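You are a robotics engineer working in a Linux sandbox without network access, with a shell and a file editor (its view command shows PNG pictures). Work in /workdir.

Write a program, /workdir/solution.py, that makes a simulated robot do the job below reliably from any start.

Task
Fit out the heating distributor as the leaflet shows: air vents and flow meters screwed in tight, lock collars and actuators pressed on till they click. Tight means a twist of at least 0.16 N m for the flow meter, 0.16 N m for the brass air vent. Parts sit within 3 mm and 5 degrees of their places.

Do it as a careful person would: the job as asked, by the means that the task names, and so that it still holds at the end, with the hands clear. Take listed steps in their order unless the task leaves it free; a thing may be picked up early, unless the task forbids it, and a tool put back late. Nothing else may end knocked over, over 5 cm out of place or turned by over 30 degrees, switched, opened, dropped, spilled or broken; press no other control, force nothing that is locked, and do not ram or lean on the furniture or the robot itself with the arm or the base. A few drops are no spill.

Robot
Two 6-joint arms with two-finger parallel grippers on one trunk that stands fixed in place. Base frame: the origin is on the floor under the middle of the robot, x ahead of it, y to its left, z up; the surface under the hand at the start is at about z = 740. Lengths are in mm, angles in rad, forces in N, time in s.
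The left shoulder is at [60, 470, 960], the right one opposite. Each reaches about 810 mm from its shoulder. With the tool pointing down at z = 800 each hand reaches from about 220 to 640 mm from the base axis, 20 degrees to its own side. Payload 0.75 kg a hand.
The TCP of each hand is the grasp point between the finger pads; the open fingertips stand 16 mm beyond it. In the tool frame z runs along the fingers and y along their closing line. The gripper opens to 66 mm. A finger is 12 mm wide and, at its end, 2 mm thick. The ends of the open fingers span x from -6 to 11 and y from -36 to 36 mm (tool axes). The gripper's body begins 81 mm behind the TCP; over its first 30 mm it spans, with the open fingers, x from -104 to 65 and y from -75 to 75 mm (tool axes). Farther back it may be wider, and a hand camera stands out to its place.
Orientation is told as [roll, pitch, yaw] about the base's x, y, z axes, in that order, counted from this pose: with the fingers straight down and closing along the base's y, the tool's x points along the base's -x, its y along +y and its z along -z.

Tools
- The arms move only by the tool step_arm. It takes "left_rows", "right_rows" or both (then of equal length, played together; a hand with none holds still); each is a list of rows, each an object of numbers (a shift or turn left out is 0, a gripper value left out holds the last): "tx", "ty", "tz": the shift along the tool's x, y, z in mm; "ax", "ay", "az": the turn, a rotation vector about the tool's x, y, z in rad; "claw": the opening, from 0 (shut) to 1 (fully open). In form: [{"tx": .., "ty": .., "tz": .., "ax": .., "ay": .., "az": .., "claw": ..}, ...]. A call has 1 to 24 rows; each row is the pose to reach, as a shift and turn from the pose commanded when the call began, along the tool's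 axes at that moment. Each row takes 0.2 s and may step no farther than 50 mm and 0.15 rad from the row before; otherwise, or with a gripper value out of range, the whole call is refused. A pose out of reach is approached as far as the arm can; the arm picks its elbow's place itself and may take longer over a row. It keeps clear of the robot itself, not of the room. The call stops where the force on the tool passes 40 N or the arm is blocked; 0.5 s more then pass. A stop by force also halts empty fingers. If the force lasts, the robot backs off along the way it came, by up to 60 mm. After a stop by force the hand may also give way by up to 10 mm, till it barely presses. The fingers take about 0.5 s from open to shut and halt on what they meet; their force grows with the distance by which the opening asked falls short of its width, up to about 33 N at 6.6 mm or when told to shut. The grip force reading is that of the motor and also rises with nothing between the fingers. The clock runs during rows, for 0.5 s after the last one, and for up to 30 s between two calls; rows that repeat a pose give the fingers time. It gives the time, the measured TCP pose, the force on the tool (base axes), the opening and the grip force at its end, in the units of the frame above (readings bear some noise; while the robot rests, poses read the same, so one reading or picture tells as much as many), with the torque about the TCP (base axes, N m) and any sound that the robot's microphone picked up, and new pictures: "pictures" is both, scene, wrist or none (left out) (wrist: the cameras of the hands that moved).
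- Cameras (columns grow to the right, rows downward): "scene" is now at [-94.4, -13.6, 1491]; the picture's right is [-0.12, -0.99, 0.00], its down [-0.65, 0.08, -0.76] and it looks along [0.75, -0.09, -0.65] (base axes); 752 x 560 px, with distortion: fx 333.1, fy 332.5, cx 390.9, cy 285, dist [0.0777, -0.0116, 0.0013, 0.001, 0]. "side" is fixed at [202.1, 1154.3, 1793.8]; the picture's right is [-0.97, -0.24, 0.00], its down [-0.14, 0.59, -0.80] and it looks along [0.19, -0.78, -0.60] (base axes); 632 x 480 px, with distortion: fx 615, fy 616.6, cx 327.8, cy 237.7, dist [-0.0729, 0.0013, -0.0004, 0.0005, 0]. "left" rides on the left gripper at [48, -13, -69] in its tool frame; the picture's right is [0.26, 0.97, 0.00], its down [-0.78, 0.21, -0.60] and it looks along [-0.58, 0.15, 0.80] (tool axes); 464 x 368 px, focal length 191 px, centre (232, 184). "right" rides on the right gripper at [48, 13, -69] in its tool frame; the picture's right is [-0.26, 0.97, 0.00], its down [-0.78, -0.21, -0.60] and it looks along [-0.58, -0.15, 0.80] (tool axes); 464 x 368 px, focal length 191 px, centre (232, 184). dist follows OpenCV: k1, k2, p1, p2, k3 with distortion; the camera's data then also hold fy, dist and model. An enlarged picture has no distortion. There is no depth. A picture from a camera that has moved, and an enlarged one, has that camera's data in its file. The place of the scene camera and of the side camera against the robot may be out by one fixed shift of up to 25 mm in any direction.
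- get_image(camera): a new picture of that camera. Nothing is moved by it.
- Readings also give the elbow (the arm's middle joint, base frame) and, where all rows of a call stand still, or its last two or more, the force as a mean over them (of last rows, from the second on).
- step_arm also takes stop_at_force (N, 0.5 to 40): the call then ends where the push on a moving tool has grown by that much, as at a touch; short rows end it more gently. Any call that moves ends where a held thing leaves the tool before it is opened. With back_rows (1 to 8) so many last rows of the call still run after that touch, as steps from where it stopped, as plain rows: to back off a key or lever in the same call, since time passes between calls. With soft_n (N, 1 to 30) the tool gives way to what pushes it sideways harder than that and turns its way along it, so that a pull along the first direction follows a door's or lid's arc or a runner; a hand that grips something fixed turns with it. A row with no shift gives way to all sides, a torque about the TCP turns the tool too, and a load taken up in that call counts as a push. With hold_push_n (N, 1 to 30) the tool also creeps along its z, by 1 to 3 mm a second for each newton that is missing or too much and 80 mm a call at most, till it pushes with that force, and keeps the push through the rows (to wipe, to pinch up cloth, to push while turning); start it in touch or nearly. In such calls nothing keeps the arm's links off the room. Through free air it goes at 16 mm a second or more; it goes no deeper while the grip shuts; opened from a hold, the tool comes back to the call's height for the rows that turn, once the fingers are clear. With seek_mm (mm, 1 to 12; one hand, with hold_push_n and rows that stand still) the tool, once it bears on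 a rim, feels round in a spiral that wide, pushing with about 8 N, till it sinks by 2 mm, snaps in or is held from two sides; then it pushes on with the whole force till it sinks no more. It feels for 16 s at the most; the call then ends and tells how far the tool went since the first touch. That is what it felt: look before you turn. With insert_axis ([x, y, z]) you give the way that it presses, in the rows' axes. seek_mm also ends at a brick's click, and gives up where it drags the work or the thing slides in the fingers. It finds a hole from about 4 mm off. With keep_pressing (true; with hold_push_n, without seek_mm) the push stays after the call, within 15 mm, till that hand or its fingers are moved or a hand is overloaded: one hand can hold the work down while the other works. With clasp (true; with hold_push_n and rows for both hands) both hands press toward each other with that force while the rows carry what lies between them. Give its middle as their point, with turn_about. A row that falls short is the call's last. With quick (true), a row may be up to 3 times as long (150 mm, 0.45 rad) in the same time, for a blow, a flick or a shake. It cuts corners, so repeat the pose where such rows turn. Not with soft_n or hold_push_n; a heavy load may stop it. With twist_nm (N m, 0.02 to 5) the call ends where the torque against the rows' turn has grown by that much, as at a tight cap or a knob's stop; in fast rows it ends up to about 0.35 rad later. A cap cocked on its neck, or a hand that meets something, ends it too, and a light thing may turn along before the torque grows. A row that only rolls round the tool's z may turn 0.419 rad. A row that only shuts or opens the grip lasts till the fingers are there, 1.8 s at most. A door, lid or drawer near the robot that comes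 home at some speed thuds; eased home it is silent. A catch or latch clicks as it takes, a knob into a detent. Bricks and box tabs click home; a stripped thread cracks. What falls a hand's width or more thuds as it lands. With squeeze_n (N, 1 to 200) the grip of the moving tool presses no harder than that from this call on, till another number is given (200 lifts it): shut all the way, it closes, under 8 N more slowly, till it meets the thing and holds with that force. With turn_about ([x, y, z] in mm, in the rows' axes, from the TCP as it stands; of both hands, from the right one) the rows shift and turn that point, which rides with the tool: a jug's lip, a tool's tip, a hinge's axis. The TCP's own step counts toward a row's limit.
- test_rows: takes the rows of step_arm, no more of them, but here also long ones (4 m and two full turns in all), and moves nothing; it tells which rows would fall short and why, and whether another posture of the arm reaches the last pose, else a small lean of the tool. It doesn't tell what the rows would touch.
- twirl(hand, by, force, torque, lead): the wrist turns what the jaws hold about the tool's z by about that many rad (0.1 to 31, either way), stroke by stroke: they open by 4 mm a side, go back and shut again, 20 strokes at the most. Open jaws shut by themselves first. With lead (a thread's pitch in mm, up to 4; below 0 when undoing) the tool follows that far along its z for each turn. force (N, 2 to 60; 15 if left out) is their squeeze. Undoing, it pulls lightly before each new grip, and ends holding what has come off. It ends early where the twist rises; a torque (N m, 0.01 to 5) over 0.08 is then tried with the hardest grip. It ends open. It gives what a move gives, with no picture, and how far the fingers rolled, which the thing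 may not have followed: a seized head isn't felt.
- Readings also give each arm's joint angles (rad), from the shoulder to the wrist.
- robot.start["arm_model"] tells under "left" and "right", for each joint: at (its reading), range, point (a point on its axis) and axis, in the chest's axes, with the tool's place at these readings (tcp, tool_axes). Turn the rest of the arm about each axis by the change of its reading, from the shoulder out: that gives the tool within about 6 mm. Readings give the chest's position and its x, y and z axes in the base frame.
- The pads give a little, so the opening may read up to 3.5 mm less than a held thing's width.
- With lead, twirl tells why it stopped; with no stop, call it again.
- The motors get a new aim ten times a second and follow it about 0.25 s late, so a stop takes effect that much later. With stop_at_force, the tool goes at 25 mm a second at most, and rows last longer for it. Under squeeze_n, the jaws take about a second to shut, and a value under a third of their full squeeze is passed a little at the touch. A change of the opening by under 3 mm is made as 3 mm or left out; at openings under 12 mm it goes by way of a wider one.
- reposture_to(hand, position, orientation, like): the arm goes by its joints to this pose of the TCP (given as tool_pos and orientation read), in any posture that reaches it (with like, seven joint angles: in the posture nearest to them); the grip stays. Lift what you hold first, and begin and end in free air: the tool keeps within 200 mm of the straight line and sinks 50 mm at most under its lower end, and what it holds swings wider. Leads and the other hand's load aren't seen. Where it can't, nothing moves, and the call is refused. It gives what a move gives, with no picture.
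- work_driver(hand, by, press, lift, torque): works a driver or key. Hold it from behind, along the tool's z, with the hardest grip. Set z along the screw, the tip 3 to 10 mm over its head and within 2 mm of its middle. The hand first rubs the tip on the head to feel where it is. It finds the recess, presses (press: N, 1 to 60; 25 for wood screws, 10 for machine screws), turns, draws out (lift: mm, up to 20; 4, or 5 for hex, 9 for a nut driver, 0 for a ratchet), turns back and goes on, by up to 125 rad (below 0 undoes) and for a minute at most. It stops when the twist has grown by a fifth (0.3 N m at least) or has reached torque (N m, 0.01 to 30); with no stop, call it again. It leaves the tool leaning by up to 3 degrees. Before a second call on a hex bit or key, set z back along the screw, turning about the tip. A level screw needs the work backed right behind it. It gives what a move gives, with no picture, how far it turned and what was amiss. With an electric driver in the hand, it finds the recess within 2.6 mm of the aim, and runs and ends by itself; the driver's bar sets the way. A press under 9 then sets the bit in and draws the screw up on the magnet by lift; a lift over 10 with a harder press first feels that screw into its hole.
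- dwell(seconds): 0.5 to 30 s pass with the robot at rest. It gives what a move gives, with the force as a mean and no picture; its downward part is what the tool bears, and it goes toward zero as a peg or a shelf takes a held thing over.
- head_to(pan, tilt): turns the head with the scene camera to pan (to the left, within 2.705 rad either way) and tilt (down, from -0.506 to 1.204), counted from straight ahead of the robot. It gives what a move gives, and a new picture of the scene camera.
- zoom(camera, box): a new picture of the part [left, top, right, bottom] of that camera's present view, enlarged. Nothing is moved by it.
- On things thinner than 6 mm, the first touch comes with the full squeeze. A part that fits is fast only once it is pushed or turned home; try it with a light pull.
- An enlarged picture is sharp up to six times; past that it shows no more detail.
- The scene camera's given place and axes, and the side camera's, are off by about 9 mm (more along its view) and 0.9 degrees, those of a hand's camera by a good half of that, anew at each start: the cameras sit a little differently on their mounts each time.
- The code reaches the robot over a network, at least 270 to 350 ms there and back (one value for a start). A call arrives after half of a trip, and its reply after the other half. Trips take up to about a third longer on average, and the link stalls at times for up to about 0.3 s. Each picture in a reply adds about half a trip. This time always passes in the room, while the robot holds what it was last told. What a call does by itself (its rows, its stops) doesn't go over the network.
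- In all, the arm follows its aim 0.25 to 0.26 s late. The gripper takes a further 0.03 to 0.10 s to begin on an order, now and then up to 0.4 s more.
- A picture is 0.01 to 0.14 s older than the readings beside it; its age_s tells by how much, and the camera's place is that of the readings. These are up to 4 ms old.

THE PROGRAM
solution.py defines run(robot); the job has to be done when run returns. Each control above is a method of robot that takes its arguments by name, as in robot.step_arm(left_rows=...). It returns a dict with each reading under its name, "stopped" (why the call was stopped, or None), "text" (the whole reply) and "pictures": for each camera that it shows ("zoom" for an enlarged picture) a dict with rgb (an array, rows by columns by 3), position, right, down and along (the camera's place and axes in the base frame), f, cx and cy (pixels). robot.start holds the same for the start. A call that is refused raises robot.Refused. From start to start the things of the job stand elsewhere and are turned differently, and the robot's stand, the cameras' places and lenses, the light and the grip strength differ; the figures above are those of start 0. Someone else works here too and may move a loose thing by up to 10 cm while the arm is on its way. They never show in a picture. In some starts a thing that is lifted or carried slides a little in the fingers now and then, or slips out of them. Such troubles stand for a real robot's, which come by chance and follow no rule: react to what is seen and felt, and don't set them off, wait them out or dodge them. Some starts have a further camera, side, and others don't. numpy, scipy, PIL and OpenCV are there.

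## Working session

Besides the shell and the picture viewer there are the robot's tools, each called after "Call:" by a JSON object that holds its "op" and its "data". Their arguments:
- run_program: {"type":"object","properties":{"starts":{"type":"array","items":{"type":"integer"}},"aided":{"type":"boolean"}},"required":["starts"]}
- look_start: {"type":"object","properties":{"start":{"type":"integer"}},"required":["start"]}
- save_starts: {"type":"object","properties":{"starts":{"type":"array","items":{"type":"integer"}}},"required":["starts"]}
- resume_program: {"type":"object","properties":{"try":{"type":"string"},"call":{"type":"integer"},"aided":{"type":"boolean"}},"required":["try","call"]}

Start 0 reads:
time: 0.0
left_tool_pos: [337.2, 705.3, 1027.8]
left_orientation: [-0.024, 0.028, 0.0]
left_ft_force: [-0.4, -0.3, -0.4]
left_torque: [0.02, 0.01, 0.0]
left_grip_width: 65.9
left_gripper_force: 0.0
left_joint angles: [-0.702, 0.044, 0.0, 1.625, 0.0, 1.51, -0.703]
left_elbow: [115.0, 517.0, 1257.2]
right_tool_pos: [359.5, -213.5, 1046.4]
right_orientation: [-0.009, 0.007, 0.005]
right_ft_force: [-0.2, -0.5, -1.3]
right_torque: [0.06, -0.01, -0.02]
right_grip_width: 65.9
right_gripper_force: 0.0
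right_joint angles: [0.709, 0.126, 0.0, 1.459, -0.002, 1.569, 0.702]
right_elbow: [134.0, -406.9, 1250.1]
chest position: [0.1, -0.1, 959.9]
chest axes: [[1.0, 0.0004, 0.0], [-0.0004, 1.0, 0.0], [0.0, 0.0, 1.0]]
head pan, tilt: [-0.12, 0.707]
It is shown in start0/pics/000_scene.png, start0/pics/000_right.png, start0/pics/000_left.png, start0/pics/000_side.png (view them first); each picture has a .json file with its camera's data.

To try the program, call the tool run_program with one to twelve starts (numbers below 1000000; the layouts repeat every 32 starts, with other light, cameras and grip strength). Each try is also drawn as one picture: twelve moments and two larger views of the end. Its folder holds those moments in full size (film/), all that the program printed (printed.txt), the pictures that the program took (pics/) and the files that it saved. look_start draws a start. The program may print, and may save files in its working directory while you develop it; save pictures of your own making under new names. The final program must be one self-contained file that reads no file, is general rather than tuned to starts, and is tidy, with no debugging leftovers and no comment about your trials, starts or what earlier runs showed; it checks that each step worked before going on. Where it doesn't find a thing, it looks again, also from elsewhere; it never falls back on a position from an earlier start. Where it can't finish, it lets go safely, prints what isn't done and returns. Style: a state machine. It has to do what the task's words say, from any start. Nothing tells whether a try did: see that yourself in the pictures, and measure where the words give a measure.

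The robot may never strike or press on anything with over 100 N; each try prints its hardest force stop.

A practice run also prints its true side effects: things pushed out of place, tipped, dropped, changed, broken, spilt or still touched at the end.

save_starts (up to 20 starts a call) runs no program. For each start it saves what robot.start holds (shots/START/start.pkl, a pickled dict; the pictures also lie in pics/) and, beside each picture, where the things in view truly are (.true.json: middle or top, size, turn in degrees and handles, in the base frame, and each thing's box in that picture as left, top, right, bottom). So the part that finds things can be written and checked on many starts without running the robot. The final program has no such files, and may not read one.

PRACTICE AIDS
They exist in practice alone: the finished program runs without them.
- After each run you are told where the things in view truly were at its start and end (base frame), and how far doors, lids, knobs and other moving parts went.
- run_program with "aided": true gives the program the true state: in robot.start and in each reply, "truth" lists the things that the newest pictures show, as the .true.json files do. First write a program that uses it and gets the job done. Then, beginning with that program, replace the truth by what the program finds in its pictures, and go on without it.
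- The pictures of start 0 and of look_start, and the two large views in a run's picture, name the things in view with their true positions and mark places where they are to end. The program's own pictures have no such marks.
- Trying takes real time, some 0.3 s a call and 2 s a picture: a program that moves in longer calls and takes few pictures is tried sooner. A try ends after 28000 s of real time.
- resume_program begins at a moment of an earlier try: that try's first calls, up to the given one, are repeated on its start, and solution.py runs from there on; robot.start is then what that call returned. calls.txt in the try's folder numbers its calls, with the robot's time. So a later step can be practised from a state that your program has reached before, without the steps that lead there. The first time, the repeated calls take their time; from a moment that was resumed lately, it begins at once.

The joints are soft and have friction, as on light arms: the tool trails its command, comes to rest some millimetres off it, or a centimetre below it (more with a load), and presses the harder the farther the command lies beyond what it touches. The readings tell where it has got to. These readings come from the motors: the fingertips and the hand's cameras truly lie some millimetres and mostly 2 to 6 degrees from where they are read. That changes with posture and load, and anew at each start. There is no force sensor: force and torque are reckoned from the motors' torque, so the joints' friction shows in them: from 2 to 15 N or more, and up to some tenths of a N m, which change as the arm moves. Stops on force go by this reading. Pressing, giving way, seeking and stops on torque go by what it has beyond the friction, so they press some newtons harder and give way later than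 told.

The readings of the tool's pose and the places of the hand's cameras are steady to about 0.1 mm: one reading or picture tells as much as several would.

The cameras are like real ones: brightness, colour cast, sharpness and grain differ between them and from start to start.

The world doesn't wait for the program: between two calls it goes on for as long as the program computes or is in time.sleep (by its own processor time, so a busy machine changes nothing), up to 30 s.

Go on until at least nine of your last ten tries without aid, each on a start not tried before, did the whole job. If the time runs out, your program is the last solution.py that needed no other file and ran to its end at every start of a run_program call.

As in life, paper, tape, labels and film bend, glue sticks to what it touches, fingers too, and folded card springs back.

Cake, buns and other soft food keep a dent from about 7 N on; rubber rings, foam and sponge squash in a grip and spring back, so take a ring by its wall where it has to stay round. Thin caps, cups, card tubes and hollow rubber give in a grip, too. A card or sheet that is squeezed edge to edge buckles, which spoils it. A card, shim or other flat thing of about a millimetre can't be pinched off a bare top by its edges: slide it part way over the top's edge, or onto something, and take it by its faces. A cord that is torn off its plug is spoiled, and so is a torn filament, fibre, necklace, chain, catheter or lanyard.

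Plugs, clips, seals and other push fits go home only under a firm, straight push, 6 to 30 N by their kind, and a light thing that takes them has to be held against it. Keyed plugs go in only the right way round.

```bash
cd /workdir; ls -laR . | head -60; for f in start0/pics/*.json; do echo $f; cat $f; echo; done; nproc; free -g; python3 -c "import cv2, numpy, scipy; print(cv2.__version__, numpy.__version__, scipy.__version__)"
```

```text
.:
total 16
drwxr-xr-x  4 agent agent 4096 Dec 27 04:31 .
drwxr-xr-x 22 root  root  4096 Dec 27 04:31 ..
drwxr-xr-x  2 agent agent 4096 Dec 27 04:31 pics
drwxr-xr-x  3 agent agent 4096 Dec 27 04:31 start0

./pics:
total 8
drwxr-xr-x 2 agent agent 4096 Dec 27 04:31 .
drwxr-xr-x 4 agent agent 4096 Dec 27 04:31 ..

./start0:
total 12
drwxr-xr-x 3 agent agent 4096 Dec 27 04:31 .
drwxr-xr-x 4 agent agent 4096 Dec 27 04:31 ..
drwxr-xr-x 2 agent agent 4096 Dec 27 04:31 pics

./start0/pics:
total 1536
drwxr-xr-x 2 agent agent   4096 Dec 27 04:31 .
drwxr-xr-x 3 agent agent   4096 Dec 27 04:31 ..
-rw-r--r-- 1 agent agent    197 Jan  1  1970 000_left.json
-rw-r--r-- 1 agent agent 234571 Jan  1  1970 000_left.png
-rw-r--r-- 1 agent agent    199 Jan  1  1970 000_right.json
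-rw-r--r-- 1 agent agent 233807 Jan  1  1970 000_right.png
-rw-r--r-- 1 agent agent    270 Jan  1  1970 000_scene.json
-rw-r--r-- 1 agent agent 673005 Jan  1  1970 000_scene.png
-rw-r--r-- 1 agent agent    274 Jan  1  1970 000_side.json
-rw-r--r-- 1 agent agent 396311 Jan  1  1970 000_side.png
start0/pics/000_left.json
{"position": [291.7, 694.6, 1098.5], "right": [-0.2583, 0.9659, -0.0153], "down": [0.7922, 0.2209, 0.5688], "along": [0.5529, 0.1348, -0.8223], "f": 190.7, "cx": 232.0, "cy": 184.0, "age_s": 0.022}
start0/pics/000_right.json
{"position": [312.3, -200.7, 1115.7], "right": [0.2492, 0.9684, -0.0095], "down": [0.7817, -0.1953, 0.5924], "along": [0.5719, -0.1551, -0.8056], "f": 190.7, "cx": 232.0, "cy": 184.0, "age_s": 0.036}
start0/pics/000_scene.json
{"position": [-94.4, -13.6, 1491.0], "right": [-0.12, -0.9928, 0.0], "down": [-0.645, 0.078, -0.7602], "along": [0.7547, -0.0912, -0.6497], "f": 333.1, "cx": 390.9, "cy": 285.0, "fy": 332.5, "dist": [0.0777, -0.0116, 0.0013, 0.001, 0], "model": "radial", "age_s": 0.043}
start0/pics/000_side.json
{"position": [202.1, 1154.3, 1793.8], "right": [-0.9715, -0.237, 0.0], "down": [-0.1429, 0.5858, -0.7977], "along": [0.1891, -0.775, -0.603], "f": 615.0, "cx": 327.8, "cy": 237.7, "fy": 616.6, "dist": [-0.0729, 0.0013, -0.0004, 0.0005, 0], "model": "radial", "age_s": 0.032}
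2
               total        used        free      shared  buff/cache   available
Mem:               3           0           3           0           0           3
Swap:              0           0           0
4.12.0 2.3.5 1.16.1
```

View /workdir/start0/pics/000_scene.png

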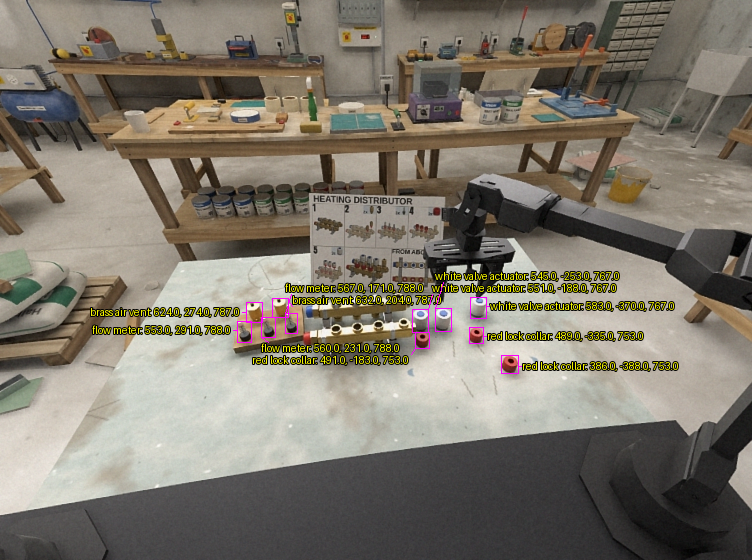

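View /workdir/start0/pics/000_right.png

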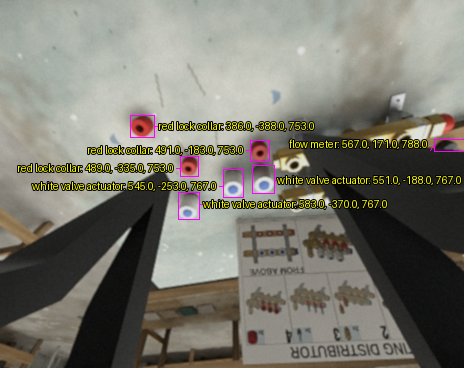

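View /workdir/start0/pics/000_left.png

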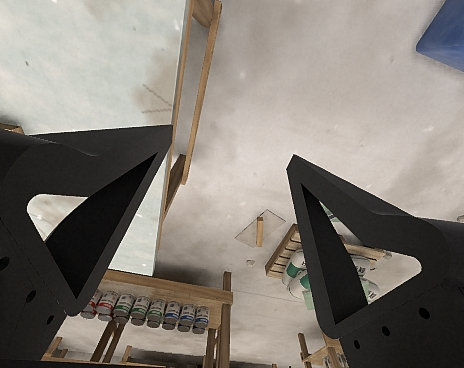

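View /workdir/start0/pics/000_side.png

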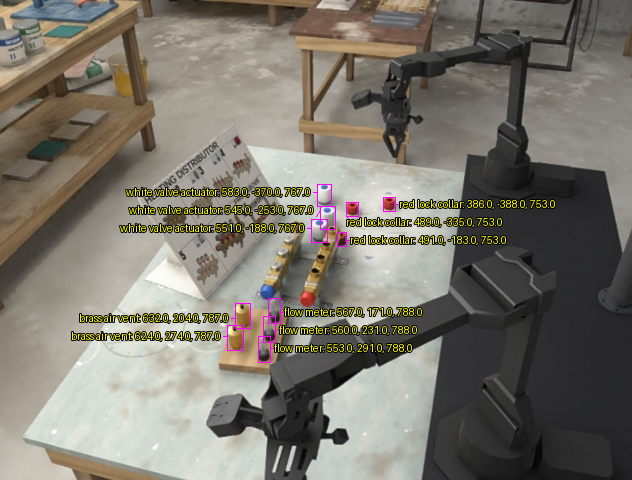

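```bash
cd /workdir; cat > solution.py <<'EOF'
import numpy as np, pickle
from PIL import Image
def run(robot):
    s = robot.start
    print({k:(v if k not in ('pictures',) else list(v)) for k,v in s.items()})
    print([a for a in dir(robot) if not a.startswith('_')])
    for i,(cam,box) in enumerate([('scene',[300,185,460,305]),('scene',[305,195,385,255]),('scene',[370,195,450,255]),('scene',[305,235,385,295]),('scene',[370,235,450,295]),('scene',[290,280,430,385]),('scene',[220,280,330,365]),('scene',[400,280,530,380]),('side',[200,170,400,380])]):
        r = robot.zoom(camera=cam, box=box)
        p = r['pictures']['zoom']
        print({k:v for k,v in p.items() if k!='rgb'}, p['rgb'].shape)
        Image.fromarray(p['rgb']).save(f'z{i}.png')
    print(r)
EOF
```

```text
(no output)
```

Call:
{"op": "run_program", "data": {"starts": [0], "aided": true}}

```text
start 0: the program ran to its end; ended at 7 s after 9 calls; force stops 0; side effects: none; picture: runs/001_start0/film.png
truly, at the start (base frame, mm): brass air vent middle [624.0, 274.0, 787.0], turned -83.0 degrees; brass air vent middle [632.0, 204.0, 787.0], turned -83.0 degrees; flow meter middle [553.0, 291.0, 788.0], turned -83.0 degrees; flow meter middle [560.0, 231.0, 788.0], turned -83.0 degrees; flow meter middle [567.0, 171.0, 788.0], turned -83.0 degrees; red lock collar middle [491.0, -183.0, 753.0], turned -96.0 degrees; red lock collar middle [489.0, -335.0, 753.0], turned -123.0 degrees; red lock collar middle [386.0, -388.0, 753.0], turned -74.0 degrees; white valve actuator middle [551.0, -188.0, 767.0], turned -98.0 degrees; white valve actuator middle [545.0, -253.0, 767.0], turned -82.0 degrees; white valve actuator middle [583.0, -370.0, 767.0], turned -69.0 degrees
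truly, at the end (base frame, mm): brass air vent middle [624.0, 274.0, 787.0], turned -83.0 degrees; brass air vent middle [632.0, 204.0, 787.0], turned -83.0 degrees; flow meter middle [553.0, 291.0, 788.0], turned -83.0 degrees; flow meter middle [560.0, 231.0, 788.0], turned -83.0 degrees; flow meter middle [567.0, 171.0, 788.0], turned -83.0 degrees; red lock collar middle [491.0, -183.0, 753.0], turned -96.0 degrees; red lock collar middle [489.0, -335.0, 753.0], turned -123.0 degrees; red lock collar middle [386.0, -388.0, 753.0], turned -74.0 degrees; white valve actuator middle [551.0, -188.0, 767.0], turned -98.0 degrees; white valve actuator middle [545.0, -253.0, 767.0], turned -82.0 degrees; white valve actuator middle [583.0, -370.0, 767.0], turned -69.0 degrees
op_z': [751.0, 825.0]}, {'name': 'flow meter', 'centre': [560.0, 231.0, 788.0], 'size': [26.0, 26.0, 74.0], 'yaw': -83.0, 'tilt': 0, 'foot_top_z': [751.0, 825.0]}, {'name': 'flow meter', 'centre': [567.0, 171.0, 788.0], 'size': [26.0, 26.0, 74.0], 'yaw': -83.0, 'tilt': 0, 'foot_top_z': [751.0, 825.0]}, {'name': 'red lock collar', 'centre': [491.0, -183.0, 753.0], 'size': [35.0, 35.0, 26.0], 'yaw': -96.0, 'tilt': 0, 'foot_top_z': [740.0, 766.0]}, {'name': 'red lock collar', 'centre': [489.0, -335.0, 753.0], 'size': [35.0, 35.0, 26.0], 'yaw': -123.0, 'tilt': 0, 'foot_top_z': [740.0, 766.0]}, {'name': 'red lock collar', 'centre': [386.0, -388.0, 753.0], 'size': [35.0, 35.0, 26.0], 'yaw': -74.0, 'tilt': 0, 'foot_top_z': [740.0, 766.0]}, {'name': 'white valve actuator', 'centre': [551.0, -188.0, 767.0], 'size': [43.0, 43.0, 55.0], 'yaw': -98.0, 'tilt': 0, 'foot_top_z': [740.0, 795.0]}, {'name': 'white valve actuator', 'centre': [545.0, -253.0, 767.0], 'size': [43.0, 43.0, 55.0], 'yaw': -82.0, 'tilt': 0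, 'foot_top_z': [740.0, 795.0]}, {'name': 'white valve actuator', 'centre': [583.0, -370.0, 767.0], 'size': [43.0, 43.0, 55.0], 'yaw': -69.0, 'tilt': 0, 'foot_top_z': [740.0, 795.0]}], 'pictures': {'zoom': {'position': array([ 202.1, 1154.3, 1793.8]), 'right': array([-0.9715, -0.237 ,  0.    ]), 'down': array([-0.1429,  0.5858, -0.7977]), 'along': array([ 0.1891, -0.775 , -0.603 ]), 'f': 1396.5, 'cx': 379.7, 'cy': 153.8, 'age_s': 0.014, 'rgb': array([[[149, 144, 135],
        [148, 143, 133],
        [147, 142, 132],
        ...,
        [195, 199, 191],
        [195, 199, 191],
        [195, 199, 191]],

       [[148, 143, 133],
        [150, 145, 135],
        [150, 145, 136],
        ...,
        [194, 198, 190],
        [193, 198, 190],
        [194, 199, 191]],

       [[150, 145, 136],
        [151, 146, 137],
        [152, 147, 138],
        ...,
        [193, 197, 190],
        [193, 198, 191],
        [194, 199, 191]],

       ...,

       [[216, 218, 207],
        [217, 219, 208],
        [218, 219, 209],
        ...,
        [ 51,  51,  53],
        [ 54,  54,  56],
        [ 55,  55,  57]],

       [[217, 219, 209],
        [218, 220, 210],
        [218, 220, 210],
        ...,
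        [ 53,  53,  54],
        [ 54,  54,  56],
        [ 55,  55,  57]],

       [[219, 221, 211],
        [219, 220, 211],
        [219, 221, 212],
        ...,
        [ 54,  53,  55],
        [ 54,  54,  56],
        [ 56,  55,  57]]], shape=(479, 632, 3), dtype=uint8)}}}
```

Call:
{"op": "save_starts", "data": {"starts": [0,1,2,3,4,5,6,7,8,9,10,11,12,13,14,15,16,17,18,19]}}

```text
shots/0: start.pkl, pics/000_scene.true.json, pics/000_right.true.json, pics/000_left.true.json, pics/000_side.true.json
shots/1: start.pkl, pics/000_scene.true.json, pics/000_right.true.json, pics/000_left.true.json, pics/000_side.true.json
shots/2: start.pkl, pics/000_scene.true.json, pics/000_right.true.json, pics/000_left.true.json, pics/000_side.true.json
shots/3: start.pkl, pics/000_scene.true.json, pics/000_right.true.json, pics/000_left.true.json, pics/000_side.true.json
shots/4: start.pkl, pics/000_scene.true.json, pics/000_right.true.json, pics/000_left.true.json, pics/000_side.true.json
shots/5: start.pkl, pics/000_scene.true.json, pics/000_right.true.json, pics/000_left.true.json, pics/000_side.true.json
shots/6: start.pkl, pics/000_scene.true.json, pics/000_right.true.json, pics/000_left.true.json, pics/000_side.true.json
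shots/7: start.pkl, pics/000_scene.true.json, pics/000_right.true.json, pics/000_left.true.json, pics/000_side.true.json
shots/8: start.pkl, pics/000_scene.true.json, pics/000_right.true.json, pics/000_left.true.json, pics/000_side.true.json
shots/9: start.pkl, pics/000_scene.true.json, pics/000_right.true.json, pics/000_left.true.json, pics/000_side.true.json
shots/10: start.pkl, pics/000_scene.true.json, pics/000_right.true.json, pics/000_left.true.json, pics/000_side.true.json
shots/11: start.pkl, pics/000_scene.true.json, pics/000_right.true.json, pics/000_left.true.json, pics/000_side.true.json
shots/12: start.pkl, pics/000_scene.true.json, pics/000_right.true.json, pics/000_left.true.json, pics/000_side.true.json
shots/13: start.pkl, pics/000_scene.true.json, pics/000_right.true.json, pics/000_left.true.json, pics/000_side.true.json
shots/14: start.pkl, pics/000_scene.true.json, pics/000_right.true.json, pics/000_left.true.json, pics/000_side.true.json
shots/15: start.pkl, pics/000_scene.true.json, pics/000_right.true.json, pics/000_left.true.json, pics/000_side.true.json
shots/16: start.pkl, pics/000_scene.true.json, pics/000_right.true.json, pics/000_left.true.json, pics/000_side.true.json
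shots/17: start.pkl, pics/000_scene.true.json, pics/000_right.true.json, pics/000_left.true.json, pics/000_side.true.json
shots/18: start.pkl, pics/000_scene.true.json, pics/000_right.true.json, pics/000_left.true.json, pics/000_side.true.json
shots/19: start.pkl, pics/000_scene.true.json, pics/000_right.true.json, pics/000_left.true.json, pics/000_side.true.json
```

```bash
cd /workdir; ls -R runs/001_start0 shots/0 shots/1; head -c 7000 runs/001_start0/printed.txt; cat runs/001_start0/calls.txt; cat shots/0/pics/000_scene.true.json
```

```text
runs/001_start0:
calls.txt
film
film.png
pics
printed.txt
solution.py
z0.png
z1.png
z2.png
z3.png
z4.png
z5.png
z6.png
z7.png
z8.png

runs/001_start0/film:
00_0s.png
01_0s.png
02_0s.png
03_5s.png
04_5s.png
05_5s.png
06_5s.png
07_5s.png
08_5s.png
09_7s.png
10_7s.png
11_7s.png

runs/001_start0/pics:
000_left.json
000_left.png
000_right.json
000_right.png
000_scene.json
000_scene.png
000_side.json
000_side.png
001_zoom.json
001_zoom.png
002_zoom.json
002_zoom.png
003_zoom.json
003_zoom.png
004_zoom.json
004_zoom.png
005_zoom.json
005_zoom.png
006_zoom.json
006_zoom.png
007_zoom.json
007_zoom.png
009_zoom.json
009_zoom.png
010_zoom.json
010_zoom.png

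shots/0:
pics
start.pkl

shots/0/pics:
000_left.json
000_left.png
000_left.true.json
000_right.json
000_right.png
000_right.true.json
000_scene.json
000_scene.png
000_scene.true.json
000_side.json
000_side.png
000_side.true.json

shots/1:
pics
start.pkl

shots/1/pics:
000_left.json
000_left.png
000_left.true.json
000_right.json
000_right.png
000_right.true.json
000_scene.json
000_scene.png
000_scene.true.json
000_side.json
000_side.png
000_side.true.json
{'stopped': None, 'text': 'time: 0.0\nleft_tool_pos: [337.2, 705.3, 1027.8]\nleft_orientation: [-0.024, 0.028, 0.0]\nleft_ft_force: [-0.4, -0.3, -0.4]\nleft_torque: [0.02, 0.01, 0.0]\nleft_grip_width: 65.9\nleft_gripper_force: 0.0\nleft_joint angles: [-0.702, 0.044, 0.0, 1.625, 0.0, 1.51, -0.703]\nleft_elbow: [115.0, 517.0, 1257.2]\nright_tool_pos: [359.5, -213.5, 1046.4]\nright_orientation: [-0.009, 0.007, 0.005]\nright_ft_force: [-0.2, -0.5, -1.3]\nright_torque: [0.06, -0.01, -0.02]\nright_grip_width: 65.9\nright_gripper_force: 0.0\nright_joint angles: [0.709, 0.126, 0.0, 1.459, -0.002, 1.569, 0.702]\nright_elbow: [134.0, -406.9, 1250.1]\nchest position: [0.1, -0.1, 959.9]\nchest axes: [[1.0, 0.0004, 0.0], [-0.0004, 1.0, 0.0], [0.0, 0.0, 1.0]]\nhead pan, tilt: [-0.12, 0.707]', 'time': 0.0, 'left_tool_pos': [337.2, 705.3, 1027.8], 'left_orientation': [-0.024, 0.028, 0.0], 'left_ft_force': [-0.4, -0.3, -0.4], 'left_torque': [0.02, 0.01, 0.0], 'left_grip_width': 65.9, 'left_gripper_force': 0.0, 'left_joint angles': [-0.702, 0.044, 0.0, 1.625, 0.0, 1.51, -0.703], 'left_elbow': [115.0, 517.0, 1257.2], 'right_tool_pos': [359.5, -213.5, 1046.4], 'right_orientation': [-0.009, 0.007, 0.005], 'right_ft_force': [-0.2, -0.5, -1.3], 'right_torque': [0.06, -0.01, -0.02], 'right_grip_width': 65.9, 'right_gripper_force': 0.0, 'right_joint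 angles': [0.709, 0.126, 0.0, 1.459, -0.002, 1.569, 0.702], 'right_elbow': [134.0, -406.9, 1250.1], 'chest position': [0.1, -0.1, 959.9], 'chest axes': [[1.0, 0.0004, 0.0], [-0.0004, 1.0, 0.0], [0.0, 0.0, 1.0]], 'head pan, tilt': [-0.12, 0.707], 'truth': [{'name': 'brass air vent', 'centre': [624.0, 274.0, 787.0], 'size': [33.0, 33.0, 72.0], 'yaw': -83.0, 'tilt': 0, 'foot_top_z': [751.0, 823.0]}, {'name': 'brass air vent', 'centre': [632.0, 204.0, 787.0], 'size': [33.0, 33.0, 72.0], 'yaw': -83.0, 'tilt': 0, 'foot_top_z': [751.0, 823.0]}, {'name': 'flow meter', 'centre': [553.0, 291.0, 788.0], 'size': [26.0, 26.0, 74.0], 'yaw': -83.0, 'tilt': 0, 'foot_top_z': [751.0, 825.0]}, {'name': 'flow meter', 'centre': [560.0, 231.0, 788.0], 'size': [26.0, 26.0, 74.0], 'yaw': -83.0, 'tilt': 0, 'foot_top_z': [751.0, 825.0]}, {'name': 'flow meter', 'centre': [567.0, 171.0, 788.0], 'size': [26.0, 26.0, 74.0], 'yaw': -83.0, 'tilt': 0, 'foot_top_z': [751.0, 825.0]}, {'name': 'red lock collar', 'centre': [491.0, -183.0, 753.0], 'size': [35.0, 35.0, 26.0], 'yaw': -96.0, 'tilt': 0, 'foot_top_z': [740.0, 766.0]}, {'name': 'red lock collar', 'centre': [489.0, -335.0, 753.0], 'size': [35.0, 35.0, 26.0], 'yaw': -123.0, 'tilt': 0, 'foot_top_z': [740.0, 766.0]}, {'name': 'red lock collar', 'centre': [386.0, -388.0, 753.0], 'size': [35.0, 35.0, 26.0], 'yaw': -74.0, 'tilt': 0, 'foot_top_z': [740.0, 766.0]}, {'name': 'white valve actuator', 'centre': [551.0, -188.0, 767.0], 'size': [43.0, 43.0, 55.0], 'yaw': -98.0, 'tilt': 0, 'foot_top_z': [740.0, 795.0]}, {'name': 'white valve actuator', 'centre': [545.0, -253.0, 767.0], 'size': [43.0, 43.0, 55.0], 'yaw': -82.0, 'tilt': 0, 'foot_top_z': [740.0, 795.0]}, {'name': 'white valve actuator', 'centre': [583.0, -370.0, 767.0], 'size': [43.0, 43.0, 55.0], 'yaw':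 -69.0, 'tilt': 0, 'foot_top_z': [740.0, 795.0]}], 'pictures': ['scene', 'right', 'left', 'side'], 'arm_model': {'left': {'at': [-0.70232, 0.04451, 0.00017, 1.62577, -0.0007, 1.50919, -0.7025], 'range': [[-3.05433, 3.05433], [-1.81514, 1.22173], [0.0, 0.0], [0.03491, 3.10669], [-3.05433, 3.05433], [-1.8326, 2.19911], [-3.05433, 3.05433]], 'point': [[60.0, 470.0, -48.0], [60.0, 470.0, 0.0], [60.0, 470.0, 0.0], [115.6, 517.0, 297.1], [267.5, 645.6, 277.2], [343.4, 709.9, 267.3], [340.4, 707.4, 162.6]], 'axis': [[0.0, 0.0, -1.0], [-0.646, 0.7633, 0.0], [0.0, 0.0, 0.0], [-0.646, 0.7633, 0.0], [-0.7595, -0.6428, 0.0992], [-0.646, 0.7634, 0.0007], [0.0293, 0.0239, 0.9993]], 'slides': [False, False, False, False, False, False, False], 'tcp': [337.7, 705.1, 67.7], 'tool_axes': [[-0.9996, -0.0002, 0.0285], [-0.0009, 0.9997, -0.0239], [-0.0285, -0.0239, -0.9993]]}, 'right': {'at': [0.70825, 0.12531, 0.0, 1.45892, -0.00087, 1.5687, 0.70162], 'range': [[-3.05433, 3.05433], [-1.81514, 1.22173], [0.0, 0.0], [0.03491, 3.10669], [-3.05433, 3.05433], [-1.8326, 2.19911], [-3.05433, 3.05433]], 'point': [[60.0, -470.0, -48.1], [60.0, -470.0, 0.0], [60.0, -470.0, 0.0], [133.3, -407.2, 290.2], [285.2, -277.1, 287.5], [361.2, -212.1, 286.2], [360.4, -212.9, 181.5]], 'axis': [[0.0, 0.0, 1.0], [-0.6505, 0.7595, 0.0], [0.0, 0.0, 0.0], [-0.6505, 0.7595, 0.0], [0.7595, 0.6504, -0.0133], [-0.6505, 0.7595, -0.0009], [-0.008, -0.0081, -0.9999]], 'slides': [False, False, False, False, False, False, False], 'tcp': [359.7, -213.7, 86.5], 'tool_axes': [[-1.0, -0.0057, 0.0072], [-0.0058, 1.0, -0.008], [-0.0072, -0.0081, -0.9999]]}}}
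['Refused', 'start']
{'position': array([ -94.4,  -13.6, 1491. ]), 'right': array([-0.1204, -0.9927,  0.    ]), 'down': array([-0.645 ,  0.0782, -0.7602]), 'along': array([ 0.7546, -0.0915, -0.6497]), 'f': 1561.2, 'cx': 426.5, 'cy': 466.9, 'age_s': 0.025} (561, 752, 3)
{'position': array([ -94.4,  -13.6, 1491. ]), 'right': array([-0.1204, -0.9927,  0.    ]), 'down': array([-0.645 ,  0.0782, -0.7602]), 'along': array([ 0.7546, -0.0915, -0.6497]), 'f': 3122.3, 'cx': 804.0, 'cy': 841.5, 'age_s': 0.025} (561, 752, 3)
{'position': array([ -94.4,  -13.6, 1491. ]), 'right': array([-0.1204, -0.9927,  0.    ]), 'down': array([-0.645 ,  0.0782, -0.7602]), 'along': array([ 0.7546, -0.0915, -0.6497]), 'f': 3126.5, 'cx': 197.5, 'cy': 841.8, 'age_s': 0.035} (561, 752, 3)
{'position': array([ -94.4,  -13.6, 1491. ]), 'right': array([-0.1204, -0.9927,  0.    ]), 'down': array([-0.645 ,  0.0782, -0.7602]), 'along': array([ 0.7546, -0.0915, -0.6497]), 'f': 3110.1, 'cx': 802.3, 'cy': 467.3, 'age_s': 0.042} (561, 752, 3)
{'position': array([ -94.4,  -13.6, 1491. ]), 'right': array([-0.1204, -0.9927,  0.    ]), 'down': array([-0.645 ,  0.0782, -0.7602]), 'along': array([ 0.7546, -0.0915, -0.6497]), 'f': 3110.1, 'cx': 198.5, 'cy': 467.3, 'age_s': 0.015} (561, 752, 3)
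{'position': array([ -94.4,  -13.6, 1491. ]), 'right': array([-0.1204, -0.9927,  0.    ]), 'down': array([-0.645 ,  0.0782, -0.7602]), 'along': array([ 0.7546, -0.0915, -0.6497]), 'f': 1790.5, 'cx': 540.5, 'cy': 26.8, 'age_s': 0.039} (561, 752, 3)
{'position': array([ -94.4,  -13.6, 1491. ]), 'right': array([-0.1204, -0.9927,  0.    ]), 'down': array([-0.645 ,  0.0782, -0.7602]), 'along': array([ 0.7546, -0.0915, -0.6497]), 'f': 2209.6, 'cx': 1133.9, 'cy': 33.1, 'age_s': 0.039} (561, 752, 3)
{'position': array([ -94.4,  -13.6, 1491. ]), 'right': array([-0.1204, -0.9927,  0.    ]), 'down': array([-0.645 ,  0.0782, -0.7602]), 'along': array([ 0.7546, -0.0915, -0.6497]), 'f': 1877.8, 'cx': -36.1, 'cy': 28.1, 'age_s': 0.032} (561, 752, 3)
{'position': array([ 202.1, 1154.3, 1793.8]), 'right': array([-0.9715, -0.237 ,  0.    ]), 'down': array([-0.1429,  0.5858, -0.7977]), 'along': array([ 0.1891, -0.775 , -0.603 ]), 'f': 1396.5, 'cx': 379.7, 'cy': 1 0.2 s zoom
2 1.0 s zoom
3 1.9 s zoom
4 2.7 s zoom
5 3.5 s zoom
6 4.4 s zoom
7 5.2 s zoom
8 6.2 s zoom
9 7.0 s zoom
{"time_s": 0.0, "things": [{"name": "brass air vent", "centre": [624.0, 274.0, 787.0], "size": [33.0, 33.0, 72.0], "yaw": -83.0, "tilt": 0, "foot_top_z": [751.0, 823.0], "box": [246, 302, 262, 322]}, {"name": "brass air vent", "centre": [632.0, 204.0, 787.0], "size": [33.0, 33.0, 72.0], "yaw": -83.0, "tilt": 0, "foot_top_z": [751.0, 823.0], "box": [272, 298, 288, 317]}, {"name": "flow meter", "centre": [553.0, 291.0, 788.0], "size": [26.0, 26.0, 74.0], "yaw": -83.0, "tilt": 0, "foot_top_z": [751.0, 825.0], "box": [237, 321, 251, 342]}, {"name": "flow meter", "centre": [560.0, 231.0, 788.0], "size": [26.0, 26.0, 74.0], "yaw": -83.0, "tilt": 0, "foot_top_z": [751.0, 825.0], "box": [261, 317, 275, 337]}, {"name": "flow meter",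 "centre": [567.0, 171.0, 788.0], "size": [26.0, 26.0, 74.0], "yaw": -83.0, "tilt": 0, "foot_top_z": [751.0, 825.0], "box": [285, 313, 297, 333]}, {"name": "red lock collar", "centre": [491.0, -183.0, 753.0], "size": [35.0, 35.0, 26.0], "yaw": -96.0, "tilt": 0, "foot_top_z": [740.0, 766.0], "box": [415, 332, 429, 348]}, {"name": "red lock collar", "centre": [489.0, -335.0, 753.0], "size": [35.0, 35.0, 26.0], "yaw": -123.0, "tilt": 0, "foot_top_z": [740.0, 766.0], "box": [469, 327, 483, 343]}, {"name": "red lock collar", "centre": [386.0, -388.0, 753.0], "size": [35.0, 35.0, 26.0], "yaw": -74.0, "tilt": 0, "foot_top_z": [740.0, 766.0], "box": [501, 355, 518, 373]}, {"name": "white valve actuator", "centre": [551.0, -188.0, 767.0], "size": [43.0, 43.0, 55.0], "yaw": -98.0, "tilt": 0, "foot_top_z": [740.0, 795.0], "box": [412, 309, 428, 332]}, {"name": "white valve actuator", "centre": [545.0, -253.0, 767.0], "size": [43.0, 43.0, 55.0], "yaw": -82.0, "tilt": 0, "foot_top_z": [740.0, 795.0], "box": [435, 308, 451, 331]}, {"name": "white valve actuator", "centre": [583.0, -370.0, 767.0], "size": [43.0, 43.0, 55.0], "yaw": -69.0, "tilt": 0, "foot_top_z": [740.0, 795.0], "box": [470, 297, 486, 318]}]}
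```

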